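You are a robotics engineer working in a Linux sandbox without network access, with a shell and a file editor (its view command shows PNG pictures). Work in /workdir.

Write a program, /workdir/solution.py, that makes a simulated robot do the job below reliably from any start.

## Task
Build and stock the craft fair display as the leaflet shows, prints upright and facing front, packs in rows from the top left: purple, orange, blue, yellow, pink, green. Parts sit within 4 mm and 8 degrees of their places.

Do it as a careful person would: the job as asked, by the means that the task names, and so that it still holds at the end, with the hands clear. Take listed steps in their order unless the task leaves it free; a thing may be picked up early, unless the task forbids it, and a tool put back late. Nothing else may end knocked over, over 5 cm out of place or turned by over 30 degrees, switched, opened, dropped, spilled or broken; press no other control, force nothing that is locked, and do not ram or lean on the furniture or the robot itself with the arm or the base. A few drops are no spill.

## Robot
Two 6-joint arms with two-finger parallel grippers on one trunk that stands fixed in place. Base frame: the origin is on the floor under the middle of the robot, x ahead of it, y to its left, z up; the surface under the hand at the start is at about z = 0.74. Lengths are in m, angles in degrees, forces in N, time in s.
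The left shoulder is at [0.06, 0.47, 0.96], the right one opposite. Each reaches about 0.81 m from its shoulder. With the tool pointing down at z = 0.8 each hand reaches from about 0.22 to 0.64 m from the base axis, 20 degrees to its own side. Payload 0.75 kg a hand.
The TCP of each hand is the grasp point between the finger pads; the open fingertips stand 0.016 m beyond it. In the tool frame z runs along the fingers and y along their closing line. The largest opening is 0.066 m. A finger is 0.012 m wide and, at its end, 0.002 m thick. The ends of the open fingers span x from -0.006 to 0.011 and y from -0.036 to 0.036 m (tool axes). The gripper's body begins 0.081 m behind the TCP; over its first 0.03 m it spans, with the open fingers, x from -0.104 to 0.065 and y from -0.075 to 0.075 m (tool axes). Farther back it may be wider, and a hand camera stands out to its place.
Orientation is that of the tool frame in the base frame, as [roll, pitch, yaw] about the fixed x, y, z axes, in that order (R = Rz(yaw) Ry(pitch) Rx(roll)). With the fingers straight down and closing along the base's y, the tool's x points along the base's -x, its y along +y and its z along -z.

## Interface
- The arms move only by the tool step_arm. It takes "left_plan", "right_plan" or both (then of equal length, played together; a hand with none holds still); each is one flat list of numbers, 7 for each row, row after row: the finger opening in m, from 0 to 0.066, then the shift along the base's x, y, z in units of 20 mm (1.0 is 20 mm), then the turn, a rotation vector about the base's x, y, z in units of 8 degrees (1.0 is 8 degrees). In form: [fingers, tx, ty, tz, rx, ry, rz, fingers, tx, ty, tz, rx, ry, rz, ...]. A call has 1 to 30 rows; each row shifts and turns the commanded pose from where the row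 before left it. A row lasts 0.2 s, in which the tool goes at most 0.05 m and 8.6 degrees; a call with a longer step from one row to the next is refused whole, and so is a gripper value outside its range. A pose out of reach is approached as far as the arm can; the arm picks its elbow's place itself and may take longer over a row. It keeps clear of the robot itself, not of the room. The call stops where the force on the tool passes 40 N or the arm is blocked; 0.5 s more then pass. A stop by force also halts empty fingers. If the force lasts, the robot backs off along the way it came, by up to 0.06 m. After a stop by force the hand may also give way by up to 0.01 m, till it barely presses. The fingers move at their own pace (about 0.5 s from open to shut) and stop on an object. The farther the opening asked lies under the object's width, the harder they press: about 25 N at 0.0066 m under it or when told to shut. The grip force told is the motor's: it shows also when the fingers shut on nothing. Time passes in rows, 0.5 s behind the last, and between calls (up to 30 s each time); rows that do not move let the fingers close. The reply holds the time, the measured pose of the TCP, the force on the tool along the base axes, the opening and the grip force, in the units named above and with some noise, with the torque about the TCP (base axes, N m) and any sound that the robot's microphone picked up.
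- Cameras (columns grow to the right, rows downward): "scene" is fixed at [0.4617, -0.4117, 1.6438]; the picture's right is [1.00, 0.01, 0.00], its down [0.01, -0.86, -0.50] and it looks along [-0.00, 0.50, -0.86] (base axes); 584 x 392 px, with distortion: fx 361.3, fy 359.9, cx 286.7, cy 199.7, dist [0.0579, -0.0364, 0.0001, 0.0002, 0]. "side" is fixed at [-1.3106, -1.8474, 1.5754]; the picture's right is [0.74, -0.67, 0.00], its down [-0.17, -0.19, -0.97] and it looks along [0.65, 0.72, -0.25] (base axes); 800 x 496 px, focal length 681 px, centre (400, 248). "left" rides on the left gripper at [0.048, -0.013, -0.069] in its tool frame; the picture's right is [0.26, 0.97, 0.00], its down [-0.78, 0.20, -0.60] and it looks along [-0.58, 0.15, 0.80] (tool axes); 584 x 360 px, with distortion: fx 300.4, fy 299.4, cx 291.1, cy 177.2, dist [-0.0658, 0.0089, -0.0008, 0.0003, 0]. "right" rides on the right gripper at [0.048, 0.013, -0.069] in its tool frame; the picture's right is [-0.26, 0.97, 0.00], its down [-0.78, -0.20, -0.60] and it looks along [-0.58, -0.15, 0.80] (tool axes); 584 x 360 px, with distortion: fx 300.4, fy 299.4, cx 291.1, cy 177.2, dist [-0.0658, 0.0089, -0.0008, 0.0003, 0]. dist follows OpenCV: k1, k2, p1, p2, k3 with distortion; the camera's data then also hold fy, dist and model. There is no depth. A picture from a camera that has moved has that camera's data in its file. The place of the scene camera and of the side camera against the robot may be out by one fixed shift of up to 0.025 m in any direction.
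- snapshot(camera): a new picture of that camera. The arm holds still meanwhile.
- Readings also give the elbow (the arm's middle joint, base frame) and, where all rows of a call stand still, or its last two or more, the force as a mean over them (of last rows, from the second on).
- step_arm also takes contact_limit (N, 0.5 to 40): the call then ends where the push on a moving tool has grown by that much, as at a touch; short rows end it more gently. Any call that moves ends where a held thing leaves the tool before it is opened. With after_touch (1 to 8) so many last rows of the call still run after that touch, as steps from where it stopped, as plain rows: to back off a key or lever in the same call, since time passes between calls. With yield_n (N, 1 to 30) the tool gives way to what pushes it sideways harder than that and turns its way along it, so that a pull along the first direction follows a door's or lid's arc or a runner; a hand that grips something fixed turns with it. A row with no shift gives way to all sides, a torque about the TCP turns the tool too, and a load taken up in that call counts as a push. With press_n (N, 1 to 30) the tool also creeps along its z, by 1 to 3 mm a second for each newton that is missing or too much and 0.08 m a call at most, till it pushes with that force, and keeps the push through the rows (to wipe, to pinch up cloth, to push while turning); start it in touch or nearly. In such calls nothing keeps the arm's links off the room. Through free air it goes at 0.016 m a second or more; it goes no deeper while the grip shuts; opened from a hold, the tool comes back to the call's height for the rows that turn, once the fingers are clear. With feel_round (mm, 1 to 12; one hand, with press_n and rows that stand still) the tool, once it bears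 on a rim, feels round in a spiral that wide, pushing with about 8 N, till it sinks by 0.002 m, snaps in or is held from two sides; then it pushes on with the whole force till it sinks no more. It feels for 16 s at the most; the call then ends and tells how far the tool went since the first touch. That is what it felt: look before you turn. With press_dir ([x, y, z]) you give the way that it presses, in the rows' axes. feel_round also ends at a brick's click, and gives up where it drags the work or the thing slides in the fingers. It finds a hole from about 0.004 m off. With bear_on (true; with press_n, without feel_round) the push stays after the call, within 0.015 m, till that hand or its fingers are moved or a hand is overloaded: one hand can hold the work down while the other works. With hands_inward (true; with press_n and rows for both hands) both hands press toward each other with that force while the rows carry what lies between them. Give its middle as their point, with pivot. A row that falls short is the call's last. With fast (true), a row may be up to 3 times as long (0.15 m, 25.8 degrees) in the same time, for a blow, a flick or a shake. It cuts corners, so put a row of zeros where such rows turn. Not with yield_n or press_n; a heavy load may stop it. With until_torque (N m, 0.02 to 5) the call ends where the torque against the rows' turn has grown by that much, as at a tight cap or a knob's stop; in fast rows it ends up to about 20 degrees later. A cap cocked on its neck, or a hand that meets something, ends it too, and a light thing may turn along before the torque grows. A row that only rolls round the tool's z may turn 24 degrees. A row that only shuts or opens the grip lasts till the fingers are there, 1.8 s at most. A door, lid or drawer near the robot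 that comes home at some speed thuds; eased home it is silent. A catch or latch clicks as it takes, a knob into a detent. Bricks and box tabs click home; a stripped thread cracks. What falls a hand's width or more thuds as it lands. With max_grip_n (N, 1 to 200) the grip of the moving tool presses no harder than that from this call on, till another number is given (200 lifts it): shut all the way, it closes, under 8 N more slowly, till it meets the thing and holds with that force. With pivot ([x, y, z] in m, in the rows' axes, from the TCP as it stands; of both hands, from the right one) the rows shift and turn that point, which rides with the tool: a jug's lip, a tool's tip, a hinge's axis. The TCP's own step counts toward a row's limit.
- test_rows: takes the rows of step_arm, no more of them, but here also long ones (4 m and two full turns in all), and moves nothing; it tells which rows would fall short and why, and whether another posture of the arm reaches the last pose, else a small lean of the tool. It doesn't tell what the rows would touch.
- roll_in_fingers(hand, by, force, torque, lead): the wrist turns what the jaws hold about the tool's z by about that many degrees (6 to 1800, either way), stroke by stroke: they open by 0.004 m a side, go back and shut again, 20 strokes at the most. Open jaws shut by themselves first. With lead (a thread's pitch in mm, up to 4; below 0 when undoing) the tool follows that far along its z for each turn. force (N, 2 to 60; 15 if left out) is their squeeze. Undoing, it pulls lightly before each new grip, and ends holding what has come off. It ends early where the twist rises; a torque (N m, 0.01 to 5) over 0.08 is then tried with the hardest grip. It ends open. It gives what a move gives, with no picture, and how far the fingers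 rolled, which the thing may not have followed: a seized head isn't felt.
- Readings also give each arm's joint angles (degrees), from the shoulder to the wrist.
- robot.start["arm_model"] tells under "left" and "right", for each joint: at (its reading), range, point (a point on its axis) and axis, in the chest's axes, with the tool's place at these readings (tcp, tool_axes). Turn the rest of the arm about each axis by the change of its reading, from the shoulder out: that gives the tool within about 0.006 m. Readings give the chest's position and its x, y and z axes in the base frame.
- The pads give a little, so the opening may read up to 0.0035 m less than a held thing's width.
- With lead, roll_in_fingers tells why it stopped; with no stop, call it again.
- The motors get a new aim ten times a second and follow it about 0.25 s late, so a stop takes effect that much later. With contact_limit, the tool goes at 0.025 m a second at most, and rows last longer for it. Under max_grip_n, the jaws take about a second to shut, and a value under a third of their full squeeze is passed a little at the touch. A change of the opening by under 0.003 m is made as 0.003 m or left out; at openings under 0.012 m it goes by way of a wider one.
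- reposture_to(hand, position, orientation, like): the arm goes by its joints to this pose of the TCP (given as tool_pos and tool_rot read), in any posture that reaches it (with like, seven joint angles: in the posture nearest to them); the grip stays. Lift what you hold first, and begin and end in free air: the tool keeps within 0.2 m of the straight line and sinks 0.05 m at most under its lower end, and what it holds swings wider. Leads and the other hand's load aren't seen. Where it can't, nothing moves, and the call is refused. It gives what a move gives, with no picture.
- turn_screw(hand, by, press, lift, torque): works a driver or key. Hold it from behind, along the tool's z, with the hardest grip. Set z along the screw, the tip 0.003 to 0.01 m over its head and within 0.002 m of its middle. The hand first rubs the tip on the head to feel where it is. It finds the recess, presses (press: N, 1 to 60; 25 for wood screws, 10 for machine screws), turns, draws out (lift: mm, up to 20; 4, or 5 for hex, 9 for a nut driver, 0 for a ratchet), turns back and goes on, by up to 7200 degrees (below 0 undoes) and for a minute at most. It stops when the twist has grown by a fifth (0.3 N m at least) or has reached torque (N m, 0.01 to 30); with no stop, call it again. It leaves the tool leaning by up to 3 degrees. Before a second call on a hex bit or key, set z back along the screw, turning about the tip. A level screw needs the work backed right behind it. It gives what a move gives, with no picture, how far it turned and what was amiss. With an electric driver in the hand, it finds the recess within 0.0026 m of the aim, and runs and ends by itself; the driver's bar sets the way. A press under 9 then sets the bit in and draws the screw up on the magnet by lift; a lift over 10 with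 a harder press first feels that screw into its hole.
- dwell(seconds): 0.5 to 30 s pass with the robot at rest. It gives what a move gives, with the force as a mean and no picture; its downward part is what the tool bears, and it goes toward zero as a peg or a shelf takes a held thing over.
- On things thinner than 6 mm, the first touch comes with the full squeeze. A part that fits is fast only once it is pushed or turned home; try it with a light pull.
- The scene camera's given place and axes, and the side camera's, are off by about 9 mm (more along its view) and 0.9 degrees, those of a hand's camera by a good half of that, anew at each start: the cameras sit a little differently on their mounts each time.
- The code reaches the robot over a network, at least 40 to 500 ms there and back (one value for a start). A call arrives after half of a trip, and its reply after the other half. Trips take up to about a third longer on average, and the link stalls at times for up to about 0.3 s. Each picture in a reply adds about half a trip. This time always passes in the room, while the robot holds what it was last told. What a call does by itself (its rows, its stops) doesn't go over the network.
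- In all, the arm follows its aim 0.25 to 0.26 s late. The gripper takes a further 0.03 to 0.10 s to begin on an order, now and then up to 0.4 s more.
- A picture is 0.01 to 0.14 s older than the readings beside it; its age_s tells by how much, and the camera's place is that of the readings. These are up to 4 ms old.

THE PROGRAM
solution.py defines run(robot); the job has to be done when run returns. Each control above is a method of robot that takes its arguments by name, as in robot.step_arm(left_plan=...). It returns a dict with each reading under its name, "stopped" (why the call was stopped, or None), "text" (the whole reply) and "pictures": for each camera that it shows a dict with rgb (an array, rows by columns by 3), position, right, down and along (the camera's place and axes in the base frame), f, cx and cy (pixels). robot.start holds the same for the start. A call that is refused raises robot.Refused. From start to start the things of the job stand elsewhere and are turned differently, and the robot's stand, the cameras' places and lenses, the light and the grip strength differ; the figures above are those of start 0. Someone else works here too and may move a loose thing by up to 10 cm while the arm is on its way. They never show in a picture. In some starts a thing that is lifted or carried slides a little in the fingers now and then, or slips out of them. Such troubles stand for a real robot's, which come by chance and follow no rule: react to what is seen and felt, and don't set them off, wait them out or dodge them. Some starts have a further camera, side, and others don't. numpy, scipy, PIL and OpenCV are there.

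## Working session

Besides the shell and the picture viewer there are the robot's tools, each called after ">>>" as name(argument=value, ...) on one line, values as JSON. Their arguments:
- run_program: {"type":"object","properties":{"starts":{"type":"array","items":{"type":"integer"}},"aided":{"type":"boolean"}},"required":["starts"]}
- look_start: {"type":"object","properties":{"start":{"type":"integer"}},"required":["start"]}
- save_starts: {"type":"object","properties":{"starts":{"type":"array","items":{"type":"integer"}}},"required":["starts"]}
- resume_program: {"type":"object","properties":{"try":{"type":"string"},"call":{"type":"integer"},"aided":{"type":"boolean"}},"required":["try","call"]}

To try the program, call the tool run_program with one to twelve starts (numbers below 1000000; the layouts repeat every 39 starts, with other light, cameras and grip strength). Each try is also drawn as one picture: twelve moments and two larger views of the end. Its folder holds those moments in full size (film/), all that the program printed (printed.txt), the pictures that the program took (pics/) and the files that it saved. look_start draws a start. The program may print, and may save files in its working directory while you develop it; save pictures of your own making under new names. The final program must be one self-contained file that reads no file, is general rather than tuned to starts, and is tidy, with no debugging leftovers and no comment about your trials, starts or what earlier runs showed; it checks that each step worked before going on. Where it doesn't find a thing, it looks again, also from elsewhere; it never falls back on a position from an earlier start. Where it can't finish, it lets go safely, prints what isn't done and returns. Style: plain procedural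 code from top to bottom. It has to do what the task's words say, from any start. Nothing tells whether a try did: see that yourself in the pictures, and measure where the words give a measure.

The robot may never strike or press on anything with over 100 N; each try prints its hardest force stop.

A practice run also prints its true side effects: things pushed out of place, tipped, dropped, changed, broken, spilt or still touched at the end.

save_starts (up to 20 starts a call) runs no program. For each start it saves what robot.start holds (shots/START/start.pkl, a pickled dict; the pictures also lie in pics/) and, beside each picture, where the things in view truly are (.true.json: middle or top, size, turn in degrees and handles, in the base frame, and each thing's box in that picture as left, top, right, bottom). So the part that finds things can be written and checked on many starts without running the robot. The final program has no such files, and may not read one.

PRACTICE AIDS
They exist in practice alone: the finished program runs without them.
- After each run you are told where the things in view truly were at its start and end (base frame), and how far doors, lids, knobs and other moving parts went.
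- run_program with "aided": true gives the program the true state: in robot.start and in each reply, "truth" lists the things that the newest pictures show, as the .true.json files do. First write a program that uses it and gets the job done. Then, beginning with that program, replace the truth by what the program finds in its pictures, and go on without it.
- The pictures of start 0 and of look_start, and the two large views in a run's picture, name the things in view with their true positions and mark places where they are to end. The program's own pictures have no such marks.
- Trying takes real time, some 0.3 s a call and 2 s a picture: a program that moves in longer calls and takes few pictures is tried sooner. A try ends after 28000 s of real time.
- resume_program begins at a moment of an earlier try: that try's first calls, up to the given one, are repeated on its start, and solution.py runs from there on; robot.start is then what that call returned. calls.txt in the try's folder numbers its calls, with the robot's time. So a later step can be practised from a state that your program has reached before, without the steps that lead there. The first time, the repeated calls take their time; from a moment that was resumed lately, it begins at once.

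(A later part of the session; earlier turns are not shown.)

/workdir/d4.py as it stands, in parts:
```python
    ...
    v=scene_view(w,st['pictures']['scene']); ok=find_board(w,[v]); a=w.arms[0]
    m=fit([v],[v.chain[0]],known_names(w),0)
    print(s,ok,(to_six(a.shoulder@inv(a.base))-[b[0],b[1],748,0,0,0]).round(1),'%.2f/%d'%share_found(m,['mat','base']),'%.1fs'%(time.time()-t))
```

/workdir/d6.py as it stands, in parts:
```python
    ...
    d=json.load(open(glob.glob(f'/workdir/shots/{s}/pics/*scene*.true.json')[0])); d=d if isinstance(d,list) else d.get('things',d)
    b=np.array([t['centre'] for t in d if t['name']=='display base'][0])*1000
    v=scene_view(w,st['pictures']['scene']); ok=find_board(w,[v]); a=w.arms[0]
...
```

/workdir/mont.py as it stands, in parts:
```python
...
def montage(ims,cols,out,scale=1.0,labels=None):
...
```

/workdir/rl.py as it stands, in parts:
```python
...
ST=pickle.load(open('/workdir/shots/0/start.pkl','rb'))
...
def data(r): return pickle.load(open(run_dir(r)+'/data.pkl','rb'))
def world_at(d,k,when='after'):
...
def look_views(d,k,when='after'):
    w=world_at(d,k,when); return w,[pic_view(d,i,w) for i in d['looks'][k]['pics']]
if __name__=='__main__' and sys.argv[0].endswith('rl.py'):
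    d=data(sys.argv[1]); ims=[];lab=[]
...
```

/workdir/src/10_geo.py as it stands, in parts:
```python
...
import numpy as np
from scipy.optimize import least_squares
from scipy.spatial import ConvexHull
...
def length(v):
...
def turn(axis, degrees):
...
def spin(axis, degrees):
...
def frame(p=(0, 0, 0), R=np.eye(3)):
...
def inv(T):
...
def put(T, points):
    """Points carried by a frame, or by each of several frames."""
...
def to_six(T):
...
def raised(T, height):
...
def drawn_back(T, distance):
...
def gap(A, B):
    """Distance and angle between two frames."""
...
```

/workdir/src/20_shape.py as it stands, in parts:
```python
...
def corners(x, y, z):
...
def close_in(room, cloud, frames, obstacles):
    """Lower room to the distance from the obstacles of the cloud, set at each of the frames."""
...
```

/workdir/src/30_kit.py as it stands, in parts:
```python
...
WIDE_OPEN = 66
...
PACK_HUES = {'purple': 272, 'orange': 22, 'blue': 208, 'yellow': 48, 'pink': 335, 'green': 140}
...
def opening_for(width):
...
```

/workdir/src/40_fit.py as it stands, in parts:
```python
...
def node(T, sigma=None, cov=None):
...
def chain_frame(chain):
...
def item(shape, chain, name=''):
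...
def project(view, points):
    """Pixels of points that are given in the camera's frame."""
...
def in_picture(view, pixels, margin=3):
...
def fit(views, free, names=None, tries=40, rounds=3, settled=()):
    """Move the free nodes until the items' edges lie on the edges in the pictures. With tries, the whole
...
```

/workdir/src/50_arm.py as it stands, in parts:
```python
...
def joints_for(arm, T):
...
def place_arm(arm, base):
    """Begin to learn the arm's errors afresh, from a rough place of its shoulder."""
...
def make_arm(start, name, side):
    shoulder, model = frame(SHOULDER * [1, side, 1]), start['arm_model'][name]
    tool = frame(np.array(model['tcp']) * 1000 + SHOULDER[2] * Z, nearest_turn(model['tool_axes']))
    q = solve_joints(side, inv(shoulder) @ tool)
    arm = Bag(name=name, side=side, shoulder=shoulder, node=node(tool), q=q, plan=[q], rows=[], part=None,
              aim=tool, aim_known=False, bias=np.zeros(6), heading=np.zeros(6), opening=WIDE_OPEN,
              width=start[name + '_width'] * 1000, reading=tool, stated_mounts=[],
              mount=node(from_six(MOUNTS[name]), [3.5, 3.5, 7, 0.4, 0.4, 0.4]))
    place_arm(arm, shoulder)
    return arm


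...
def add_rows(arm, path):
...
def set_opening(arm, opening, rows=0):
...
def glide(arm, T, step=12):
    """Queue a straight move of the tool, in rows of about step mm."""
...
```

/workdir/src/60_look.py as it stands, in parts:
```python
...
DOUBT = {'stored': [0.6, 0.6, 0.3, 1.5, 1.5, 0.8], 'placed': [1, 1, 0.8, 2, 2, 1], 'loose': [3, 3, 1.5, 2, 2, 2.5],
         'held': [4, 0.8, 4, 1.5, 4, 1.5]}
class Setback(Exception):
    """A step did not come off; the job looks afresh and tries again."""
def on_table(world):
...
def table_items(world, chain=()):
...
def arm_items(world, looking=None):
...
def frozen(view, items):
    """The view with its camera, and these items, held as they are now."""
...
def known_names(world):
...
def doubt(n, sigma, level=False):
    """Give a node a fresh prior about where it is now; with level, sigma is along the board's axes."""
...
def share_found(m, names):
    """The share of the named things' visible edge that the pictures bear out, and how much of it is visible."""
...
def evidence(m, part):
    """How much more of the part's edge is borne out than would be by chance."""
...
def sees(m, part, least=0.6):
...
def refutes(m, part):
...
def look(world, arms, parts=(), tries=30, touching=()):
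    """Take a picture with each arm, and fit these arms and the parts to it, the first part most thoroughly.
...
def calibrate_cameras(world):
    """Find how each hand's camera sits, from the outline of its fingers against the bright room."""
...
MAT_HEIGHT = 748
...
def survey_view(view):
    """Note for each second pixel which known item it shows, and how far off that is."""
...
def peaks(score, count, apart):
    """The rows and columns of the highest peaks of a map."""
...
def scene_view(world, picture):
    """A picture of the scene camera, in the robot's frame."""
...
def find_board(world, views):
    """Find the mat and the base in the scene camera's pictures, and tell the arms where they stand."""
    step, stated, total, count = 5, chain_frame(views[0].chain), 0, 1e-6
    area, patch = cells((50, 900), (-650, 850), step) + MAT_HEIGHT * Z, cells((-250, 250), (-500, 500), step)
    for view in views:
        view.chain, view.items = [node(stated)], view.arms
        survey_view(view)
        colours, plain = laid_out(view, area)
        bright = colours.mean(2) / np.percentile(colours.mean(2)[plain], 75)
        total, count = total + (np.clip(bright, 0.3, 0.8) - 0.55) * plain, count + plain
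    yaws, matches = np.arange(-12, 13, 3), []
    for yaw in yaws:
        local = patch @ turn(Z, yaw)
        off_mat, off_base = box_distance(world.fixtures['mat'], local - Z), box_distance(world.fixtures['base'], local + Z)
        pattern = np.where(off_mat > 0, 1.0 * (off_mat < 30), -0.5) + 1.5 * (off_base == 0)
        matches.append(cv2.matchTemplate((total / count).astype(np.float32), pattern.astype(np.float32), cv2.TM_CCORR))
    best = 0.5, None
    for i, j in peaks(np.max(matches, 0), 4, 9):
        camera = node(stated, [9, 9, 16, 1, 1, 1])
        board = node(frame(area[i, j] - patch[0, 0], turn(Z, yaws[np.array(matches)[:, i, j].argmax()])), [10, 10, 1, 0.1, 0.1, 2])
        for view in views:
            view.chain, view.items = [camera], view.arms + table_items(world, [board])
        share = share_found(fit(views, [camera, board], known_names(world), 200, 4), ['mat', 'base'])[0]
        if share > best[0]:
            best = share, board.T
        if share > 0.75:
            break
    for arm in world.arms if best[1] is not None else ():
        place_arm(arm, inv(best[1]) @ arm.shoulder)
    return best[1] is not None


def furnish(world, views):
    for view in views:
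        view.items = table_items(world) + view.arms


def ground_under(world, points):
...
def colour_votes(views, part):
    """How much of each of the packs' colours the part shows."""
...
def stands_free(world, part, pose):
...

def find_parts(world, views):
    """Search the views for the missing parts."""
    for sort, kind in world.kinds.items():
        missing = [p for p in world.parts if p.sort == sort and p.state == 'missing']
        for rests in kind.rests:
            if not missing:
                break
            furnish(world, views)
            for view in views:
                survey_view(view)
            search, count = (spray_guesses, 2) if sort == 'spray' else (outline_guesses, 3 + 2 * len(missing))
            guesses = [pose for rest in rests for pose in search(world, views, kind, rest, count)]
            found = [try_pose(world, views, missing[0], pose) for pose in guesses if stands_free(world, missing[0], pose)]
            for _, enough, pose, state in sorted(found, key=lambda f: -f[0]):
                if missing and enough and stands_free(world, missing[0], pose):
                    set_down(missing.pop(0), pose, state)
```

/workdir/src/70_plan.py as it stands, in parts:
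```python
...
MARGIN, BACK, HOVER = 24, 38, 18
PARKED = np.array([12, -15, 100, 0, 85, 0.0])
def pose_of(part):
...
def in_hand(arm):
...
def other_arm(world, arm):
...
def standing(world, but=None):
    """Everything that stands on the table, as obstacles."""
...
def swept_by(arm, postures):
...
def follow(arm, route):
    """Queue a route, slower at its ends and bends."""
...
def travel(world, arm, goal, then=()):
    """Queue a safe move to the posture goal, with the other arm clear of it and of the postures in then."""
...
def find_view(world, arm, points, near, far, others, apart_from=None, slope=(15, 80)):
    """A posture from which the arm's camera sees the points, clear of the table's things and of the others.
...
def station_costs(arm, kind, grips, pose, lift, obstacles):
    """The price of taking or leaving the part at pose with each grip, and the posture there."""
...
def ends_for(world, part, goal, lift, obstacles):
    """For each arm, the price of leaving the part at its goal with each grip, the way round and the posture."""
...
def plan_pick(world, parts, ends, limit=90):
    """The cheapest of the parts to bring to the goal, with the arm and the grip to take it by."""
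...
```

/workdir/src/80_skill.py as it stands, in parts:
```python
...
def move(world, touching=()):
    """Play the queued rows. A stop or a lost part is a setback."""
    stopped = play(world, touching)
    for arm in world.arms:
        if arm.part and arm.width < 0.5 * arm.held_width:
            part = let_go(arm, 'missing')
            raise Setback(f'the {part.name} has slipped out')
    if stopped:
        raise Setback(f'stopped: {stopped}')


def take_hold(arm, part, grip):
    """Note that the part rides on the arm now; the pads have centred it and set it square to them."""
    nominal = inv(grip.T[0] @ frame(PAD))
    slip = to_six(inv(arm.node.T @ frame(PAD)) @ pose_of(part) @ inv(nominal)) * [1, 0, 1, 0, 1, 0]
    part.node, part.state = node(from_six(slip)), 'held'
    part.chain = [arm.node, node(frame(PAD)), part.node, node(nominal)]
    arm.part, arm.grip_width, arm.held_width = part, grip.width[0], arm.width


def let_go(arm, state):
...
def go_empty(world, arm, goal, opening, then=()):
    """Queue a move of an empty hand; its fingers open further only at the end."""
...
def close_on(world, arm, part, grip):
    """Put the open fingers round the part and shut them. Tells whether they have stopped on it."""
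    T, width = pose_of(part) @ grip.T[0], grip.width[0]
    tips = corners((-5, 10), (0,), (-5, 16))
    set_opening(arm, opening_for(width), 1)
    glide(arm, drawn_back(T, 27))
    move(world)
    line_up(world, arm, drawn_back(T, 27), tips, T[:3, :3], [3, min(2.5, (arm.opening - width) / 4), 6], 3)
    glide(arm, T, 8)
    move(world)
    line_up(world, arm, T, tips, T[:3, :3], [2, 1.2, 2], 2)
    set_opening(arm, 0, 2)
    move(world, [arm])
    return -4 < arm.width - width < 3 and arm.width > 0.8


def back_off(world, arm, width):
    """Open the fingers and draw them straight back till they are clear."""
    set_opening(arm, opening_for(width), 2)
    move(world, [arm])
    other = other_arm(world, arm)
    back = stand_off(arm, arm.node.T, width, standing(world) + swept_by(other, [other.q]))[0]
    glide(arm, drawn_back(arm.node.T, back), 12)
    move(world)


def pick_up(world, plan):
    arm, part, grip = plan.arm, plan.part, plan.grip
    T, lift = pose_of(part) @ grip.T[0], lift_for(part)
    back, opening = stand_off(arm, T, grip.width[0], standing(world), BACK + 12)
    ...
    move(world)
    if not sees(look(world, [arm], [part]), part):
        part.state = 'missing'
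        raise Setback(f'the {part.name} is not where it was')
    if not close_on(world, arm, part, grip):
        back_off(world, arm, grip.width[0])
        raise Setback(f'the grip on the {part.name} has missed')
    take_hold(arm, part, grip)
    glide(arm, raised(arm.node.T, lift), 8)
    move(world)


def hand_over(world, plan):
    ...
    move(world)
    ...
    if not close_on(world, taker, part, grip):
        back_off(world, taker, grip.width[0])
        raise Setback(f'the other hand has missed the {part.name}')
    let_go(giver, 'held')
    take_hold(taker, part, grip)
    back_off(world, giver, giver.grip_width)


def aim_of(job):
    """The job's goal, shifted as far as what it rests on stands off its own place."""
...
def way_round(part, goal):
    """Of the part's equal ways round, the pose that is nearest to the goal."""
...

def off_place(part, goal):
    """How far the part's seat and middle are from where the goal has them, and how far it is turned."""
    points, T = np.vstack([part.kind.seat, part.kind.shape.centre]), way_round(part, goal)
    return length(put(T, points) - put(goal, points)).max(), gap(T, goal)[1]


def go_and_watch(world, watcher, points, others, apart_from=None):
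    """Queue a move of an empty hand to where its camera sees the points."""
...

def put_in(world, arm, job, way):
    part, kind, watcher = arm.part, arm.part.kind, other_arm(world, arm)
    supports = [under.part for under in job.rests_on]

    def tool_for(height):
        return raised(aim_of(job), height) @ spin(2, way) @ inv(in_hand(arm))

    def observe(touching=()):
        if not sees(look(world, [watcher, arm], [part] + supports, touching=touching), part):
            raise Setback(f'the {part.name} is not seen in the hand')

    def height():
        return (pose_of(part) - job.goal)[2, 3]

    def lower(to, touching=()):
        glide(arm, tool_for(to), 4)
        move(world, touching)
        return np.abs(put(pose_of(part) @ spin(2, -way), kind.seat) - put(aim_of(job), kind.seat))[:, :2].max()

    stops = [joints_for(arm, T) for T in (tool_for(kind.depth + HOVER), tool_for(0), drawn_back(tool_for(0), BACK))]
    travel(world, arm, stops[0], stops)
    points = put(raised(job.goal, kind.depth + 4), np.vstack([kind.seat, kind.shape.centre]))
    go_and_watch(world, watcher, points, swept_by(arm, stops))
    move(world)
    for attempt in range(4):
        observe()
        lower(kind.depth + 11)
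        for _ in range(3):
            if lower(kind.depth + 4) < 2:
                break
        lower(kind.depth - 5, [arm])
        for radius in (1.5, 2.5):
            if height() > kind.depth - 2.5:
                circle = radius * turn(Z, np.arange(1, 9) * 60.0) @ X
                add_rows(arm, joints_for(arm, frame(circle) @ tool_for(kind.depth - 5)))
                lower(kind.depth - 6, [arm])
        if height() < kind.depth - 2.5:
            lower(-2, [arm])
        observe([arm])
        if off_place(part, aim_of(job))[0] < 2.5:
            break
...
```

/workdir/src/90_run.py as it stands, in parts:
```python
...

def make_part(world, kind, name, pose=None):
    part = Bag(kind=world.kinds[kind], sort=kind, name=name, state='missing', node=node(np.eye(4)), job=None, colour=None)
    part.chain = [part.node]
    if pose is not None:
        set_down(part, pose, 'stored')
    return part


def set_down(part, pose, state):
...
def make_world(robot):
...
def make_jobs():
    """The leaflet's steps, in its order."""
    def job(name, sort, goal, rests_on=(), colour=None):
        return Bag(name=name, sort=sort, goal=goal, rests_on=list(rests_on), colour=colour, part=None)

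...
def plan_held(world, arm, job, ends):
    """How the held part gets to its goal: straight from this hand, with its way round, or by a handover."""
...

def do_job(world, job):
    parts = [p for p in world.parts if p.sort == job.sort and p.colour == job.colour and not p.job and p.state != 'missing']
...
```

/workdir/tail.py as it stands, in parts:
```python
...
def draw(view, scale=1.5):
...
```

```bash
cd /workdir; python - <<'E'
f='/workdir/src/60_look.py'
s=open(f).read(); i=s.index("    best = 0.5, None\n"); j=s.index("def furnish")
s=s[:i]+'''    best = 0.5, None
    for i, j in peaks(np.max(matches, 0), 4, 9):
        yaw = yaws[np.array(matches)[:, i, j].argmax()]
        board = node(frame(area[i, j] - patch[0, 0], turn(Z, yaw)), [20, 20, 20, 0.8, 0.8, 2])
        for view in views:
            view.items = view.arms + table_items(world, [board])
        share = share_found(fit(views, [board], known_names(world), 300, 4), ['mat', 'base'])[0]
        if share > best[0]:
            best = share, board.T
        if share > 0.75:
            break
    if best[1] is None:
        return False
    R = turn(Z, to_six(best[1])[5])
    board = frame((stated[:3, 3] - R @ put(inv(best[1]), stated[:3, 3])) * [1, 1, 0] + MAT_HEIGHT * Z, R)
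    for arm in world.arms:
        place_arm(arm, inv(board) @ arm.shoulder)
    return True


'''+s[j:]
s=s.replace("        view.chain, view.items = [node(stated)], view.arms\n","        view.items = view.arms\n")
open(f,'w').write(s)
E
sed -i 's/m=fit(\[v\],\[v.chain\[0\]\],known_names(w),0)/m=fit([v],v.items[-1].chain[:1],known_names(w),0)/' d4.py; OMP_NUM_THREADS=1 python d4.py 'range(39)' | awk '{printf "%s | ", $0; if (NR%2==0) print ""}' | sed 's/  */ /g'
```

```text
0 True [15.9 -0.2 0. 0. 0. -0.6] 0.87/219 0.4s | 1 True [-4. 15.9 0. 0. 0. 0.2] 0.97/177 0.3s | 
2 True [-12.6 2.8 0. 0. 0. 0.6] 0.88/96 0.3s | 3 True [-5. -1.2 0. 0. 0. 0.2] 1.00/129 0.2s | 
4 True [ 8.1 4.5 0. 0. 0. -1.6] 0.08/179 0.9s | 5 True [-12.1 10.3 0. 0. 0. 0.2] 0.35/99 0.6s | 
6 True [18.6 -5.1 0. 0. 0. -0.6] 0.95/127 0.3s | 7 True [ 5.3 -16.2 0. 0. 0. -0.8] 0.92/218 0.4s | 
8 True [-3.8 -9.7 0. 0. 0. -0.2] 0.95/75 0.3s | 9 True [-2.8 -5.7 0. 0. 0. 0.3] 0.95/65 0.3s | 
10 True [-2.8 18.8 0. 0. 0. 0.7] 0.87/165 0.4s | 11 True [ 1.2 -8.7 0. 0. 0. -0.4] 0.77/114 0.3s | 
12 True [-2.8 0.8 0. 0. 0. 0.2] 0.89/98 0.3s | 13 True [-0.1 3.9 0. 0. 0. 0.7] 0.90/108 0.3s | 
14 True [-9. -0.7 0. 0. 0. 0.1] 0.86/105 0.3s | 15 True [ 6.2 -3.2 0. 0. 0. -0.6] 0.94/140 0.3s | 
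16 True [ -6.4 -19.1 0. 0. 0. -0.2] 0.92/149 0.3s | 17 True [-11.9 -1.5 0. 0. 0. -0.1] 0.85/173 0.4s | 
18 True [-15.5 14.3 0. 0. 0. 0.7] 0.77/64 0.3s | 19 True [ 6.8 -4.6 0. 0. 0. -0.4] 0.95/230 0.4s | 
20 True [ 4.1 -14.1 0. 0. 0. -0.5] 0.78/118 0.3s | 21 True [10.2 4.7 0. 0. 0. -0.8] 0.96/158 0.4s | 
22 True [11.8 -9.3 0. 0. 0. -0.5] 0.12/74 0.6s | 23 True [-0.3 3.8 0. 0. 0. 0. ] 0.96/178 0.4s | 
24 True [-4. -3.9 0. 0. 0. 0. ] 0.86/129 0.3s | 25 True [-22. 0.7 0. 0. 0. 1.3] 0.90/101 0.3s | 
26 True [ 0.6 -8.4 0. 0. 0. -0.1] 0.95/93 0.3s | 27 True [ 3.3 11. 0. 0. 0. 0.6] 0.81/80 0.3s | 
28 True [-6.3 15.9 0. 0. 0. -0.2] 0.86/189 0.4s | 29 True [-18.4 0.4 0. 0. 0. 0.7] 0.94/176 0.4s | 
30 True [6.2 0. 0. 0. 0. 0. ] 0.81/117 0.3s | 31 True [ 3.6 2.9 0. 0. 0. -0.2] 0.84/141 0.4s | 
32 True [12. 2.9 0. 0. 0. 0.8] 0.84/167 0.4s | 33 True [-21.6 5.7 0. 0. 0. 1.6] 0.82/79 0.4s | 
34 True [-3.7 -7.4 0. 0. 0. -0.2] 0.93/123 0.3s | 35 True [ 2.2 3.9 0. 0. 0. -0.3] 0.82/128 0.5s | 
36 True [15.9 0. 0. 0. 0. -0.5] 0.97/232 0.5s | 37 True [-2.4 -6.9 0. 0. 0. 0.5] 0.99/193 0.4s | 
38 True [-19.4 -3.3 0. 0. 0. 0.4] 0.80/65 0.3s | 
```

```bash
cd /workdir; python - <<'E'
def sub(f,a,b,n=1):
    s=open(f).read(); assert s.count(a)>=1,(f,a); open(f,'w').write(s.replace(a,b) if n==0 else s.replace(a,b,n))
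f='/workdir/src/80_skill.py'
sub(f,"    arm.part, arm.grip_width, arm.held_width = part, grip.width[0], arm.width","    arm.part, arm.held_width = part, arm.width")
sub(f,"""    set_opening(arm, opening_for(width), 1)
    glide(arm, drawn_back(T, 27))""","""    arm.grip_width = width
    set_opening(arm, opening_for(width), 1)
    glide(arm, drawn_back(T, 27))""")
sub(f,'''def back_off(world, arm, width):
    """Open the fingers and draw them straight back till they are clear."""
    set_opening(arm, opening_for(width), 2)
    move(world, [arm])
    other = other_arm(world, arm)
''','''def back_off(world, arm):
    """Open the fingers and draw them straight back till they are clear."""
    width, other, arm.grip_width = arm.grip_width, other_arm(world, arm), None
    set_opening(arm, opening_for(width), 2)
    move(world, [arm])
''')
sub(f,"""            part = let_go(arm, 'missing')
""","""            part, arm.grip_width = let_go(arm, 'missing'), None
""")
sub(f,"""    if not sees(look(world, [arm], [part]), part):
        part.state = 'missing'
        raise Setback(f'the {part.name} is not where it was')
    if not close_on(world, arm, part, grip):
        back_off(world, arm, grip.width[0])
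""","""    was, m = pose_of(part), look(world, [arm], [part])
    if not sees(m, part):
        set_down(part, was, part.state)
        raise Setback(f'the {part.name} is not seen where it was')
    if any(refutes(m, p) for p in on_table(world) if p.state == 'loose'):
        raise Setback('something has been moved')
    if station_costs(arm, part.kind, grip, pose_of(part), lift, standing(world, part))[0][0] > 3 * plan.cost + 20:
        raise Setback(f'the {part.name} needs another grip')
    if part.state != 'placed':
        part.home = Bag(goal=pose_of(part), state=part.state, rests_on=[])
    if not close_on(world, arm, part, grip):
""")
sub(f,"        back_off(world, taker, grip.width[0])\n","")
sub(f,"back_off(world, giver, giver.grip_width)","back_off(world, giver)")
s=open(f).read(); i=s.index("def put_in(")
s=s[:i]+'''def put_in(world, arm, job, way):
    """Lower the held part into its place while the other hand watches, let go, and look how it sits."""
    part, kind, watcher = arm.part, arm.part.kind, other_arm(world, arm)
    supports = [under.part for under in job.rests_on]
    gates = [0] if job.state == 'loose' else kind.gates

    def tool_for(height):
        return raised(aim_of(job), height) @ spin(2, way) @ inv(in_hand(arm))

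    def observe(touching=()):
        return sees(look(world, [watcher, arm], [part] + supports, touching=touching), part, 0.55)

    def miss():
        return put(pose_of(part) @ spin(2, -way), kind.seat) - put(aim_of(job), kind.seat)

    def lower(T, touching=()):
        glide(arm, T, 4)
        move(world, touching)

    def pass_gate(gate):
        nudge = np.zeros(3)
        for radius in (0, 0, 1.5, 0, 2.5):
            T = frame(nudge) @ tool_for(max(gate - 7, -2.5))
            if radius:
                add_rows(arm, joints_for(arm, frame(radius * turn(Z, np.arange(1, 9) * 60.0) @ X) @ T))
            lower(T, [arm])
            if miss()[:, 2].mean() < max(gate - 4, 1.8):
                return True
            nudge = np.clip(nudge - 0.8 * miss().mean(0) * [1, 1, 0], -3, 3)
        return False

    stops = [joints_for(arm, T) for T in (tool_for(gates[0] + HOVER), tool_for(0), drawn_back(tool_for(0), BACK))]
    travel(world, arm, stops[0], stops)
    points = put(raised(job.goal, gates[0] + 4), np.vstack([kind.seat, kind.shape.centre]))
    go_and_watch(world, watcher, points, swept_by(arm, stops))
    move(world)
    for attempt in range(4):
        if not observe():
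            raise Setback(f'the {part.name} is not seen in the hand')
        lower(tool_for(gates[0] + 11))
        for k in range(4):
            lower(tool_for(gates[0] + 5 - min(k, 1)))
            if np.abs(miss()[:, :2]).max() < 0.9 + 0.3 * k:
                break
        if all(pass_gate(gate) for gate in gates) and miss()[:, 2].mean() > 1.8:
            lower(tool_for(-2), [arm])
        if observe([arm]) and miss()[:, 2].max() < max(gates[-1] - 4, 2.2) and np.abs(miss()[:, :2]).max() < 4.5:
            break
        glide(arm, raised(arm.node.T, gates[0] + HOVER - miss()[:, 2].min()), 8)
        move(world)
    else:
        raise Setback(f'the {part.name} does not go in')
    if miss()[:, 2].min() > 2.5:
        lower(tool_for(-1), [arm])
    let_go(arm, job.state)
    set_down(part, way_round(part, job.goal), job.state)
    back_off(world, arm)
    m = look(world, [watcher, arm], [part] + supports)
    if not sees(m, part, 0.55) or not in_place(part, job):
        raise Setback(f'the {part.name} does not sit right')


def get_clear(world):
    """After a setback: take open fingers off what they are round, and lift what is held clear of the rest."""
    for arm in world.arms:
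        arm.rows, arm.plan = [], [arm.q]
    for arm in world.arms:
        if arm.grip_width and not arm.part:
            back_off(world, arm)
    for arm in world.arms:
        if arm.part:
            lifts, room = np.arange(0, 70, 6.0), np.full(12, 10.0)
            close_in(room, arm.part.kind.cloud, frame(lifts[:, None] * Z) @ pose_of(arm.part), standing(world))
            if room.argmax():
                glide(arm, raised(arm.node.T, lifts[room.argmax()] + 6), 8)
                move(world)
'''
s=s.replace('''def off_place(part, goal):
    """How far the part's seat and middle are from where the goal has them, and how far it is turned."""
    points, T = np.vstack([part.kind.seat, part.kind.shape.centre]), way_round(part, goal)
    return length(put(T, points) - put(goal, points)).max(), gap(T, goal)[1]
''','''def in_place(part, job):
    points, T = np.vstack([part.kind.seat, part.kind.shape.centre]), way_round(part, job.goal)
    return length(put(T, points) - put(job.goal, points)).max() < 3.8 and gap(T, job.goal)[1] < 7
''')
open(f,'w').write(s)
sub('/workdir/src/50_arm.py',"rows=[], part=None,","rows=[], part=None, grip_width=None,")

f='/workdir/src/90_run.py'
sub(f,"job=None, colour=None)","job=None, colour=None, home=None)")
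sub(f,"colour=colour, part=None)","colour=colour, state='placed', part=None, setbacks=0)")
s=open(f).read(); i=s.index("def do_job(")
s=s[:i]+'''def holder(world):
    return next((arm for arm in world.arms if arm.part), None)


def ends_of(world, part, job):
    return ends_for(world, part, job.goal, part.kind.depth + HOVER, standing(world, part))


def bring(world, job, ends):
    """Bring the held part to the job's goal, from hand to hand if need be."""
    for _ in range(4):
        plan = plan_held(world, holder(world), job, ends)
        if not plan.taken:
            return put_in(world, holder(world), job, plan.way)
        hand_over(world, plan)
    raise Setback('no grip reaches the place')


def put_back(world):
    part = holder(world).part
    bring(world, part.home, ends_of(world, part, part.home))


def do_job(world, job):
    def suits(part):
        return part.sort == job.sort and part.colour == job.colour and not part.job

    if holder(world) and (not suits(holder(world).part) or job.setbacks % 4 == 3):
        put_back(world)
    parts = [holder(world).part] if holder(world) else [p for p in on_table(world) if suits(p)]
    if not parts:
        raise Setback('the part is not found')
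    parts = [p for p in parts if gap(way_round(p, job.goal), job.goal)[0] < 25] or parts
    ends = ends_of(world, parts[0], job)
    if not holder(world):
        plan = plan_pick(world, parts, ends)
        if plan is None:
            raise Setback('no way to take the part')
        pick_up(world, plan)
        if plan.taken:
            hand_over(world, plan)
    part = holder(world).part
    bring(world, job, ends)
    job.part, part.job = part, job


def overview(world, middle, tries=30):
    """Look down on the table with each empty hand, each on its own side. Gives the views."""
    arms = [arm for arm in world.arms if not arm.part]
    for arm in arms:
        points = corners((-110, 110), (-110, 110), (0,)) + np.array([middle[0], -arm.side * middle[1], 0])
        other = other_arm(world, arm)
        q = find_view(world, arm, points, 340, 420, swept_by(other, other.plan[-1:]), slope=(50, 88))
        if q is not None:
            go_empty(world, arm, q, WIDE_OPEN)
    move(world)
    return [view for m in [look(world, [arm], tries=tries) for arm in arms] if m for view in m.views]


def get_bearings(world):
    """Learn how the cameras sit and where the arms stand at the board. Gives views of the whole table."""
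    scenes = [scene_view(world, world.robot.start['pictures']['scene'])]
    calibrate_cameras(world)
    for world.effort in range(4):
        scenes.append(scene_view(world, world.robot.snapshot(camera='scene')['pictures']['scene']))
        if find_board(world, scenes):
            views = [view for middle in SPOTS[:3] for view in overview(world, middle, 400)]
            if all(len(arm.fixes) >= 2 for arm in world.arms):
                return views
        for arm in world.arms:
            follow(arm, [arm.q, PARKED - [25, 15 + 8 * world.effort, 0, 0, 0, 0]])
        move(world)
    raise Setback('the board is not found')


def review(world, jobs, views):
    """Check the parts on the table against the views, and which of the jobs are done."""
    for part in on_table(world):
        was, state = pose_of(part), part.state
        doubt(part.node, DOUBT[state], level=True)
        furnish(world, views)
        m = fit(views, [part.node], {part.name}, 30)
        if not sees(m, part):
            set_down(part, was, 'missing' if share_found(m, [part.name])[1] >= 25 and not sees(m, part, 0.5) else state)
        part.job = None
    for job in jobs:
        fitting = [p for p in on_table(world) if p.sort == job.sort and p.colour == job.colour and in_place(p, job)]
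        job.part = fitting[0] if fitting else None
        if job.part:
            set_down(job.part, way_round(job.part, job.goal), 'placed')
            job.part.job = job


def tell_colours(world, views):
    packs = [p for p in on_table(world) if p.sort == 'pack' and p.state != 'placed']
    taken = [p.colour for p in world.parts if p.sort == 'pack' and p.state in ('placed', 'held')]
    furnish(world, views)
    for view in views:
        survey_view(view)
    votes = np.array([colour_votes(views, p) for p in packs]).reshape(-1, len(PACK_HUES))
    for i, j in zip(*linear_sum_assignment(votes - 9 * np.isin(list(PACK_HUES), taken), maximize=True)):
        packs[i].colour = list(PACK_HUES)[j]


def take_stock(world, jobs, views=None):
    """Look over the whole table, and from further places for as long as a part is missing."""
    views = views or [view for middle in SPOTS[:3] for view in overview(world, middle)]
    for middle in SPOTS[3:] + [None]:
        review(world, jobs, views)
        find_parts(world, views, jobs)
        tell_colours(world, views)
        if middle is None or all(p.state != 'missing' for p in world.parts):
            return review(world, jobs, views)
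        views += overview(world, middle)


def build(world, jobs):
    take_stock(world, jobs, get_bearings(world))
    stale = False
    for _ in range(MOST_STEPS):
        job = next((job for job in jobs if not job.part), None)
        try:
            if stale or job is None:
                get_clear(world)
                if not holder(world):
                    take_stock(world, jobs)
                stale = False
                if all(job.part for job in jobs):
                    return
            elif job.setbacks >= MOST_SETBACKS or any(j.part and any(job is under for under in j.rests_on) for j in jobs):
                return
            else:
                world.effort = job.setbacks
                do_job(world, job)
        except Setback as setback:
            print(f'{job.name if job else "last check"}: {setback}')
            stale, world.effort = True, world.effort + 1
            if job:
                job.setbacks += 1


def withdraw(world):
    """Put down what is still held, and take the hands clear of the table."""
    for world.effort in range(3):
        try:
            get_clear(world)
            if holder(world):
                put_back(world)
            for arm in world.arms:
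                travel(world, arm, PARKED)
            return move(world)
        except Setback as setback:
            print(f'withdrawing: {setback}')


def run(robot):
    world, jobs = make_world(robot), make_jobs()
    try:
        build(world, jobs)
    except Setback as setback:
        print(setback)
    withdraw(world)
    undone = [job.name for job in jobs if not job.part]
    print('Not done: ' + ', '.join(undone) if undone else 'The display is built and stocked.')
'''
s=s.replace("def make_part(","SPOTS = [(0, 60), (-30, 300), (-60, 150), (130, 300), (130, 60), (-150, 380)]\nMOST_STEPS, MOST_SETBACKS = 80, 7\n\n\ndef make_part(",1)
open(f,'w').write(s)
sub('/workdir/src/10_geo.py',"import least_squares","import least_squares, linear_sum_assignment")
f='/workdir/src/60_look.py'
sub(f,"def find_parts(world, views):","def find_parts(world, views, jobs):")
sub(f,"""        for rests in kind.rests:
""","""        for part in list(missing):
            places = [job for job in jobs if job.sort == sort and not job.part] + [part.home] * bool(part.home)
            for place in places if part.home else ():
                _, enough, pose, state = try_pose(world, views, part, place.goal, place.state)
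                if enough and stands_free(world, part, pose):
                    set_down(part, pose, state)
                    missing = [p for p in missing if p is not part]
                    break
        for rests in kind.rests:
""")
sub('/workdir/src/90_run.py',"        set_down(part, pose, 'stored')\n","        set_down(part, pose, 'stored')\n        part.home = Bag(goal=pose, state='stored', rests_on=[])\n")
E
cat > d7.py <<'E'
exec(open('rl.py').read())
def truth_parts(things,base=None):
    b=np.array(next(t for t in things if t['name']=='display base')['centre'])*1000-[0,0,7] if base is None else base
    return [(t['name'],np.array(t['centre'])*1000-b,t['yaw'],t['tilt']) for t in things]
def frozen_views(d,ks):
    out=[]
    for k in ks:
        w,vs=look_views(d,k); out+=[frozen(v,arm_items(w,v.arm)) for v in vs]
    return out
if __name__=='__main__':
  for r in sys.argv[1:]:
    d=data(r); views=frozen_views(d,range(6)); w=make_world(Bag(start=ST)); jobs=make_jobs()
    for a,b in zip(w.arms,world_at(d,5).arms): a.first_base=b.first_base
    _try=try_pose; seen=[]
    def try_pose(*a):
        o=_try(*a); seen.append((a[2].sort,round(o[0]),o[1])); return o
    t=time.time(); review(w,jobs,views); t1=time.time(); find_parts(w,views,jobs); t2=time.time(); tell_colours(w,views); try_pose=_try
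    print(r,'%.1f %.1f %.1f'%(t1-t,t2-t1,time.time()-t2),[(p.colour,colour_votes(views,p).max().round(2).item()) for p in w.parts if p.sort=='pack'])
    for s in ('shelf','spray'): print('  ',s,sorted([(e,int(ok)) for n,e,ok in seen if n==s])[::-1][:9])
    tr=truth_parts(d['truth0'])
    for p in w.parts:
        if p.state=='missing': print('   MISSING',p.name)
        elif p.state=='loose':
            c=put(pose_of(p),p.kind.bulk.centre); n,tc,yaw,tilt=min(tr,key=lambda t:length(t[1]-c))
            print('   ',p.name,(c-tc).round(1),Rotation.from_matrix(pose_of(p)[:3,:3]).as_euler('yxz',degrees=True).round(1),yaw,tilt)
E
OMP_NUM_THREADS=1 python d7.py 013_start0 013_start1 013_start2 013_start3 013_start8
```

```text
013_start0 0.3 11.0 0.5 [('purple', 0.82), ('green', 0.84), ('yellow', 0.68), ('orange', 0.72), ('pink', 0.72), ('blue', 0.95)]
   shelf [(222, 1), (180, 1), (136, 1), (103, 1), (99, 1), (77, 1), (74, 1), (72, 1), (65, 1)]
   spray [(2, 0), (2, 0), (1, 0), (0, 0), (-4, 0), (-4, 0), (-4, 0), (-6, 0), (-6, 0)]
    shelf 1 [-0.3  0.2  0.6] [-0.1  0.   0. ] -90.0 0
    shelf 2 [-0.1  0.2  0.3] [ -0.3  -0.1 172.6] -97.0 0
    shelf 3 [-0.2  0.2  0.5] [-179.9   -0.     0. ] -90.0 0
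   MISSING spray
013_start1 0.4 10.1 0.4 [('purple', 0.85), ('green', 0.27), ('yellow', 0.69), ('orange', 0.73), ('pink', 0.54), ('blue', 0.92)]
   shelf [(264, 1), (243, 1), (241, 1), (163, 1), (159, 1), (145, 1), (144, 1), (110, 1), (104, 1)]
   spray [(6, 0), (5, 0), (4, 0), (3, 0), (3, 0), (2, 0), (2, 0), (2, 0), (1, 0)]
    shelf 1 [-0.2  0.2  0.4] [ 0.2 -0.2  2. ] -88.0 0
    shelf 2 [-0.3  0.2  0.7] [  0.6  -0.1 178.1] -92.0 0
    shelf 3 [-0.2  0.2  0.6] [-0.1 -0.1 -0. ] -90.0 0
   MISSING spray
013_start2 0.4 17.5 0.5 [('purple', 0.95), ('green', 0.93), ('yellow', 0.69), ('orange', 0.71), ('pink', 0.46), ('blue', 0.86)]
   shelf [(185, 1), (172, 1), (122, 1), (116, 1), (100, 1), (70, 1), (55, 1), (53, 1), (35, 0)]
   spray [(6, 0), (2, 0), (-1, 0), (-5, 0), (-6, 0), (-7, 0), (-9, 0), (-10, 0), (-11, 0)]
    shelf 1 [ 0.   0.2 -0.2] [-0.4 -0.1  2. ] -88.0 0
    shelf 2 [-0.1  0.2 -0.1] [ -0.1   0.1 175.1] -95.0 0
    shelf 3 [ 0.   0.2 -0.2] [179.9  -0.1   2. ] -88.0 0
   MISSING sign
   MISSING spray
013_start3 0.4 7.6 0.5 [('purple', 0.91), ('green', 0.94), ('yellow', 0.73), ('orange', 0.73), ('pink', 0.77), ('blue', 0.97)]
   shelf [(240, 1), (233, 1), (161, 1), (159, 1), (140, 1), (136, 1), (103, 1), (73, 1), (67, 1)]
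   spray [(20, 1), (18, 1), (17, 1), (17, 1), (14, 1), (13, 1), (9, 0), (8, 0), (1, 0)]
    shelf 1 [-0.4  0.1  1.1] [  0.5  -0.2 178.1] -92.0 0
    shelf 2 [-0.4  0.1  1.1] [0.1 0.3 0.1] -90.0 0
    shelf 3 [0.  0.  0.7] [-0.  -0.1 22.8] 113.0 0
    spray [-0.2 -1.7  1.1] [  1.3   0.  -84.6] -83.0 0
013_start8 0.4 8.4 0.5 [('purple', 0.8), ('green', 0.86), ('yellow', 0.68), ('orange', 0.74), ('pink', 0.8), ('blue', 0.96)]
   shelf [(254, 1), (227, 1), (157, 1), (139, 1), (138, 1), (130, 1), (108, 1), (97, 1), (95, 1)]
   spray []
    shelf 1 [0.  0.2 0.1] [  0.1  -0.1 178.8] -91.0 0
    shelf 2 [-0.1  0.1  0.8] [ 0.1 -0.2  2. ] -88.0 0
    shelf 3 [0.1 0.2 0. ] [-0.7  0.2 32.6] -57.0 0
   MISSING spray
```

```bash
cd /workdir; cat > d8.py <<'E'
exec(open('d7.py').read().split("if __name__")[0])
def crop(v,c,R=60,sc=2.5,names=None):
    px=project(v,put(inv(chain_frame(v.chain)),c))
    if not in_picture(v,px,5): return None
    im=draw(v,sc,names,flip=False) if names else cv2.resize(v.rgb.astype(np.uint8),None,fx=sc,fy=sc,interpolation=cv2.INTER_CUBIC)
    return cv2.getRectSubPix(im,(int(2*R*sc),int(2*R*sc)),tuple(map(float,px*sc)))
if __name__=='__main__':
  ims=[]
  for r,what in [('013_start0','spray'),('013_start1','spray'),('013_start2','spray'),('013_start8','spray'),('013_start2','shelf 3'),('013_start2','sign')]:
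    d=data(r); views=frozen_views(d,range(6)); w=world_at(d,6,'before'); furnish(w,views)
    p=next(p for p in w.parts if p.name==what); c=put(pose_of(p),p.kind.shape.centre)
    doubt(p.node,DOUBT[p.state],True); m=fit(views,[p.node],{p.name},30); print(r,what,c.round(),share_found(m,[p.name]),evidence(m,p))
    row=[x for x in [crop(v,c,45 if what=='spray' else 90,3.2 if what=='spray' else 1.6,[what]) for v in views] if x is not None][:6]
    ims+=row+[np.zeros((8,8,3),np.uint8)]*(6-len(row))
  montage(ims,6,'v/m.png',1)
E
OMP_NUM_THREADS=1 python d8.py
```

```text
013_start0 spray [-181.   86.   51.] (np.float64(0.7872340425531915), np.int64(47)) 10.599999999999998
013_start1 spray [-151. -277.   51.] (np.float64(0.7727272727272727), np.int64(22)) 4.3500000000000005
013_start2 spray [-148.   -4.   51.] (np.float64(0.8), np.int64(75)) 18.65
013_start8 spray [-177. -408.   51.] (np.float64(1.0), np.int64(9)) 4.05
013_start2 shelf 3 [-115.  314.   11.] (np.float64(0.9812734082397003), np.int64(267)) 185.65000000000003
013_start2 sign [ 85. 310.  34.] (np.float64(0.45454545454545453), np.int64(66)) 11.599999999999994
```

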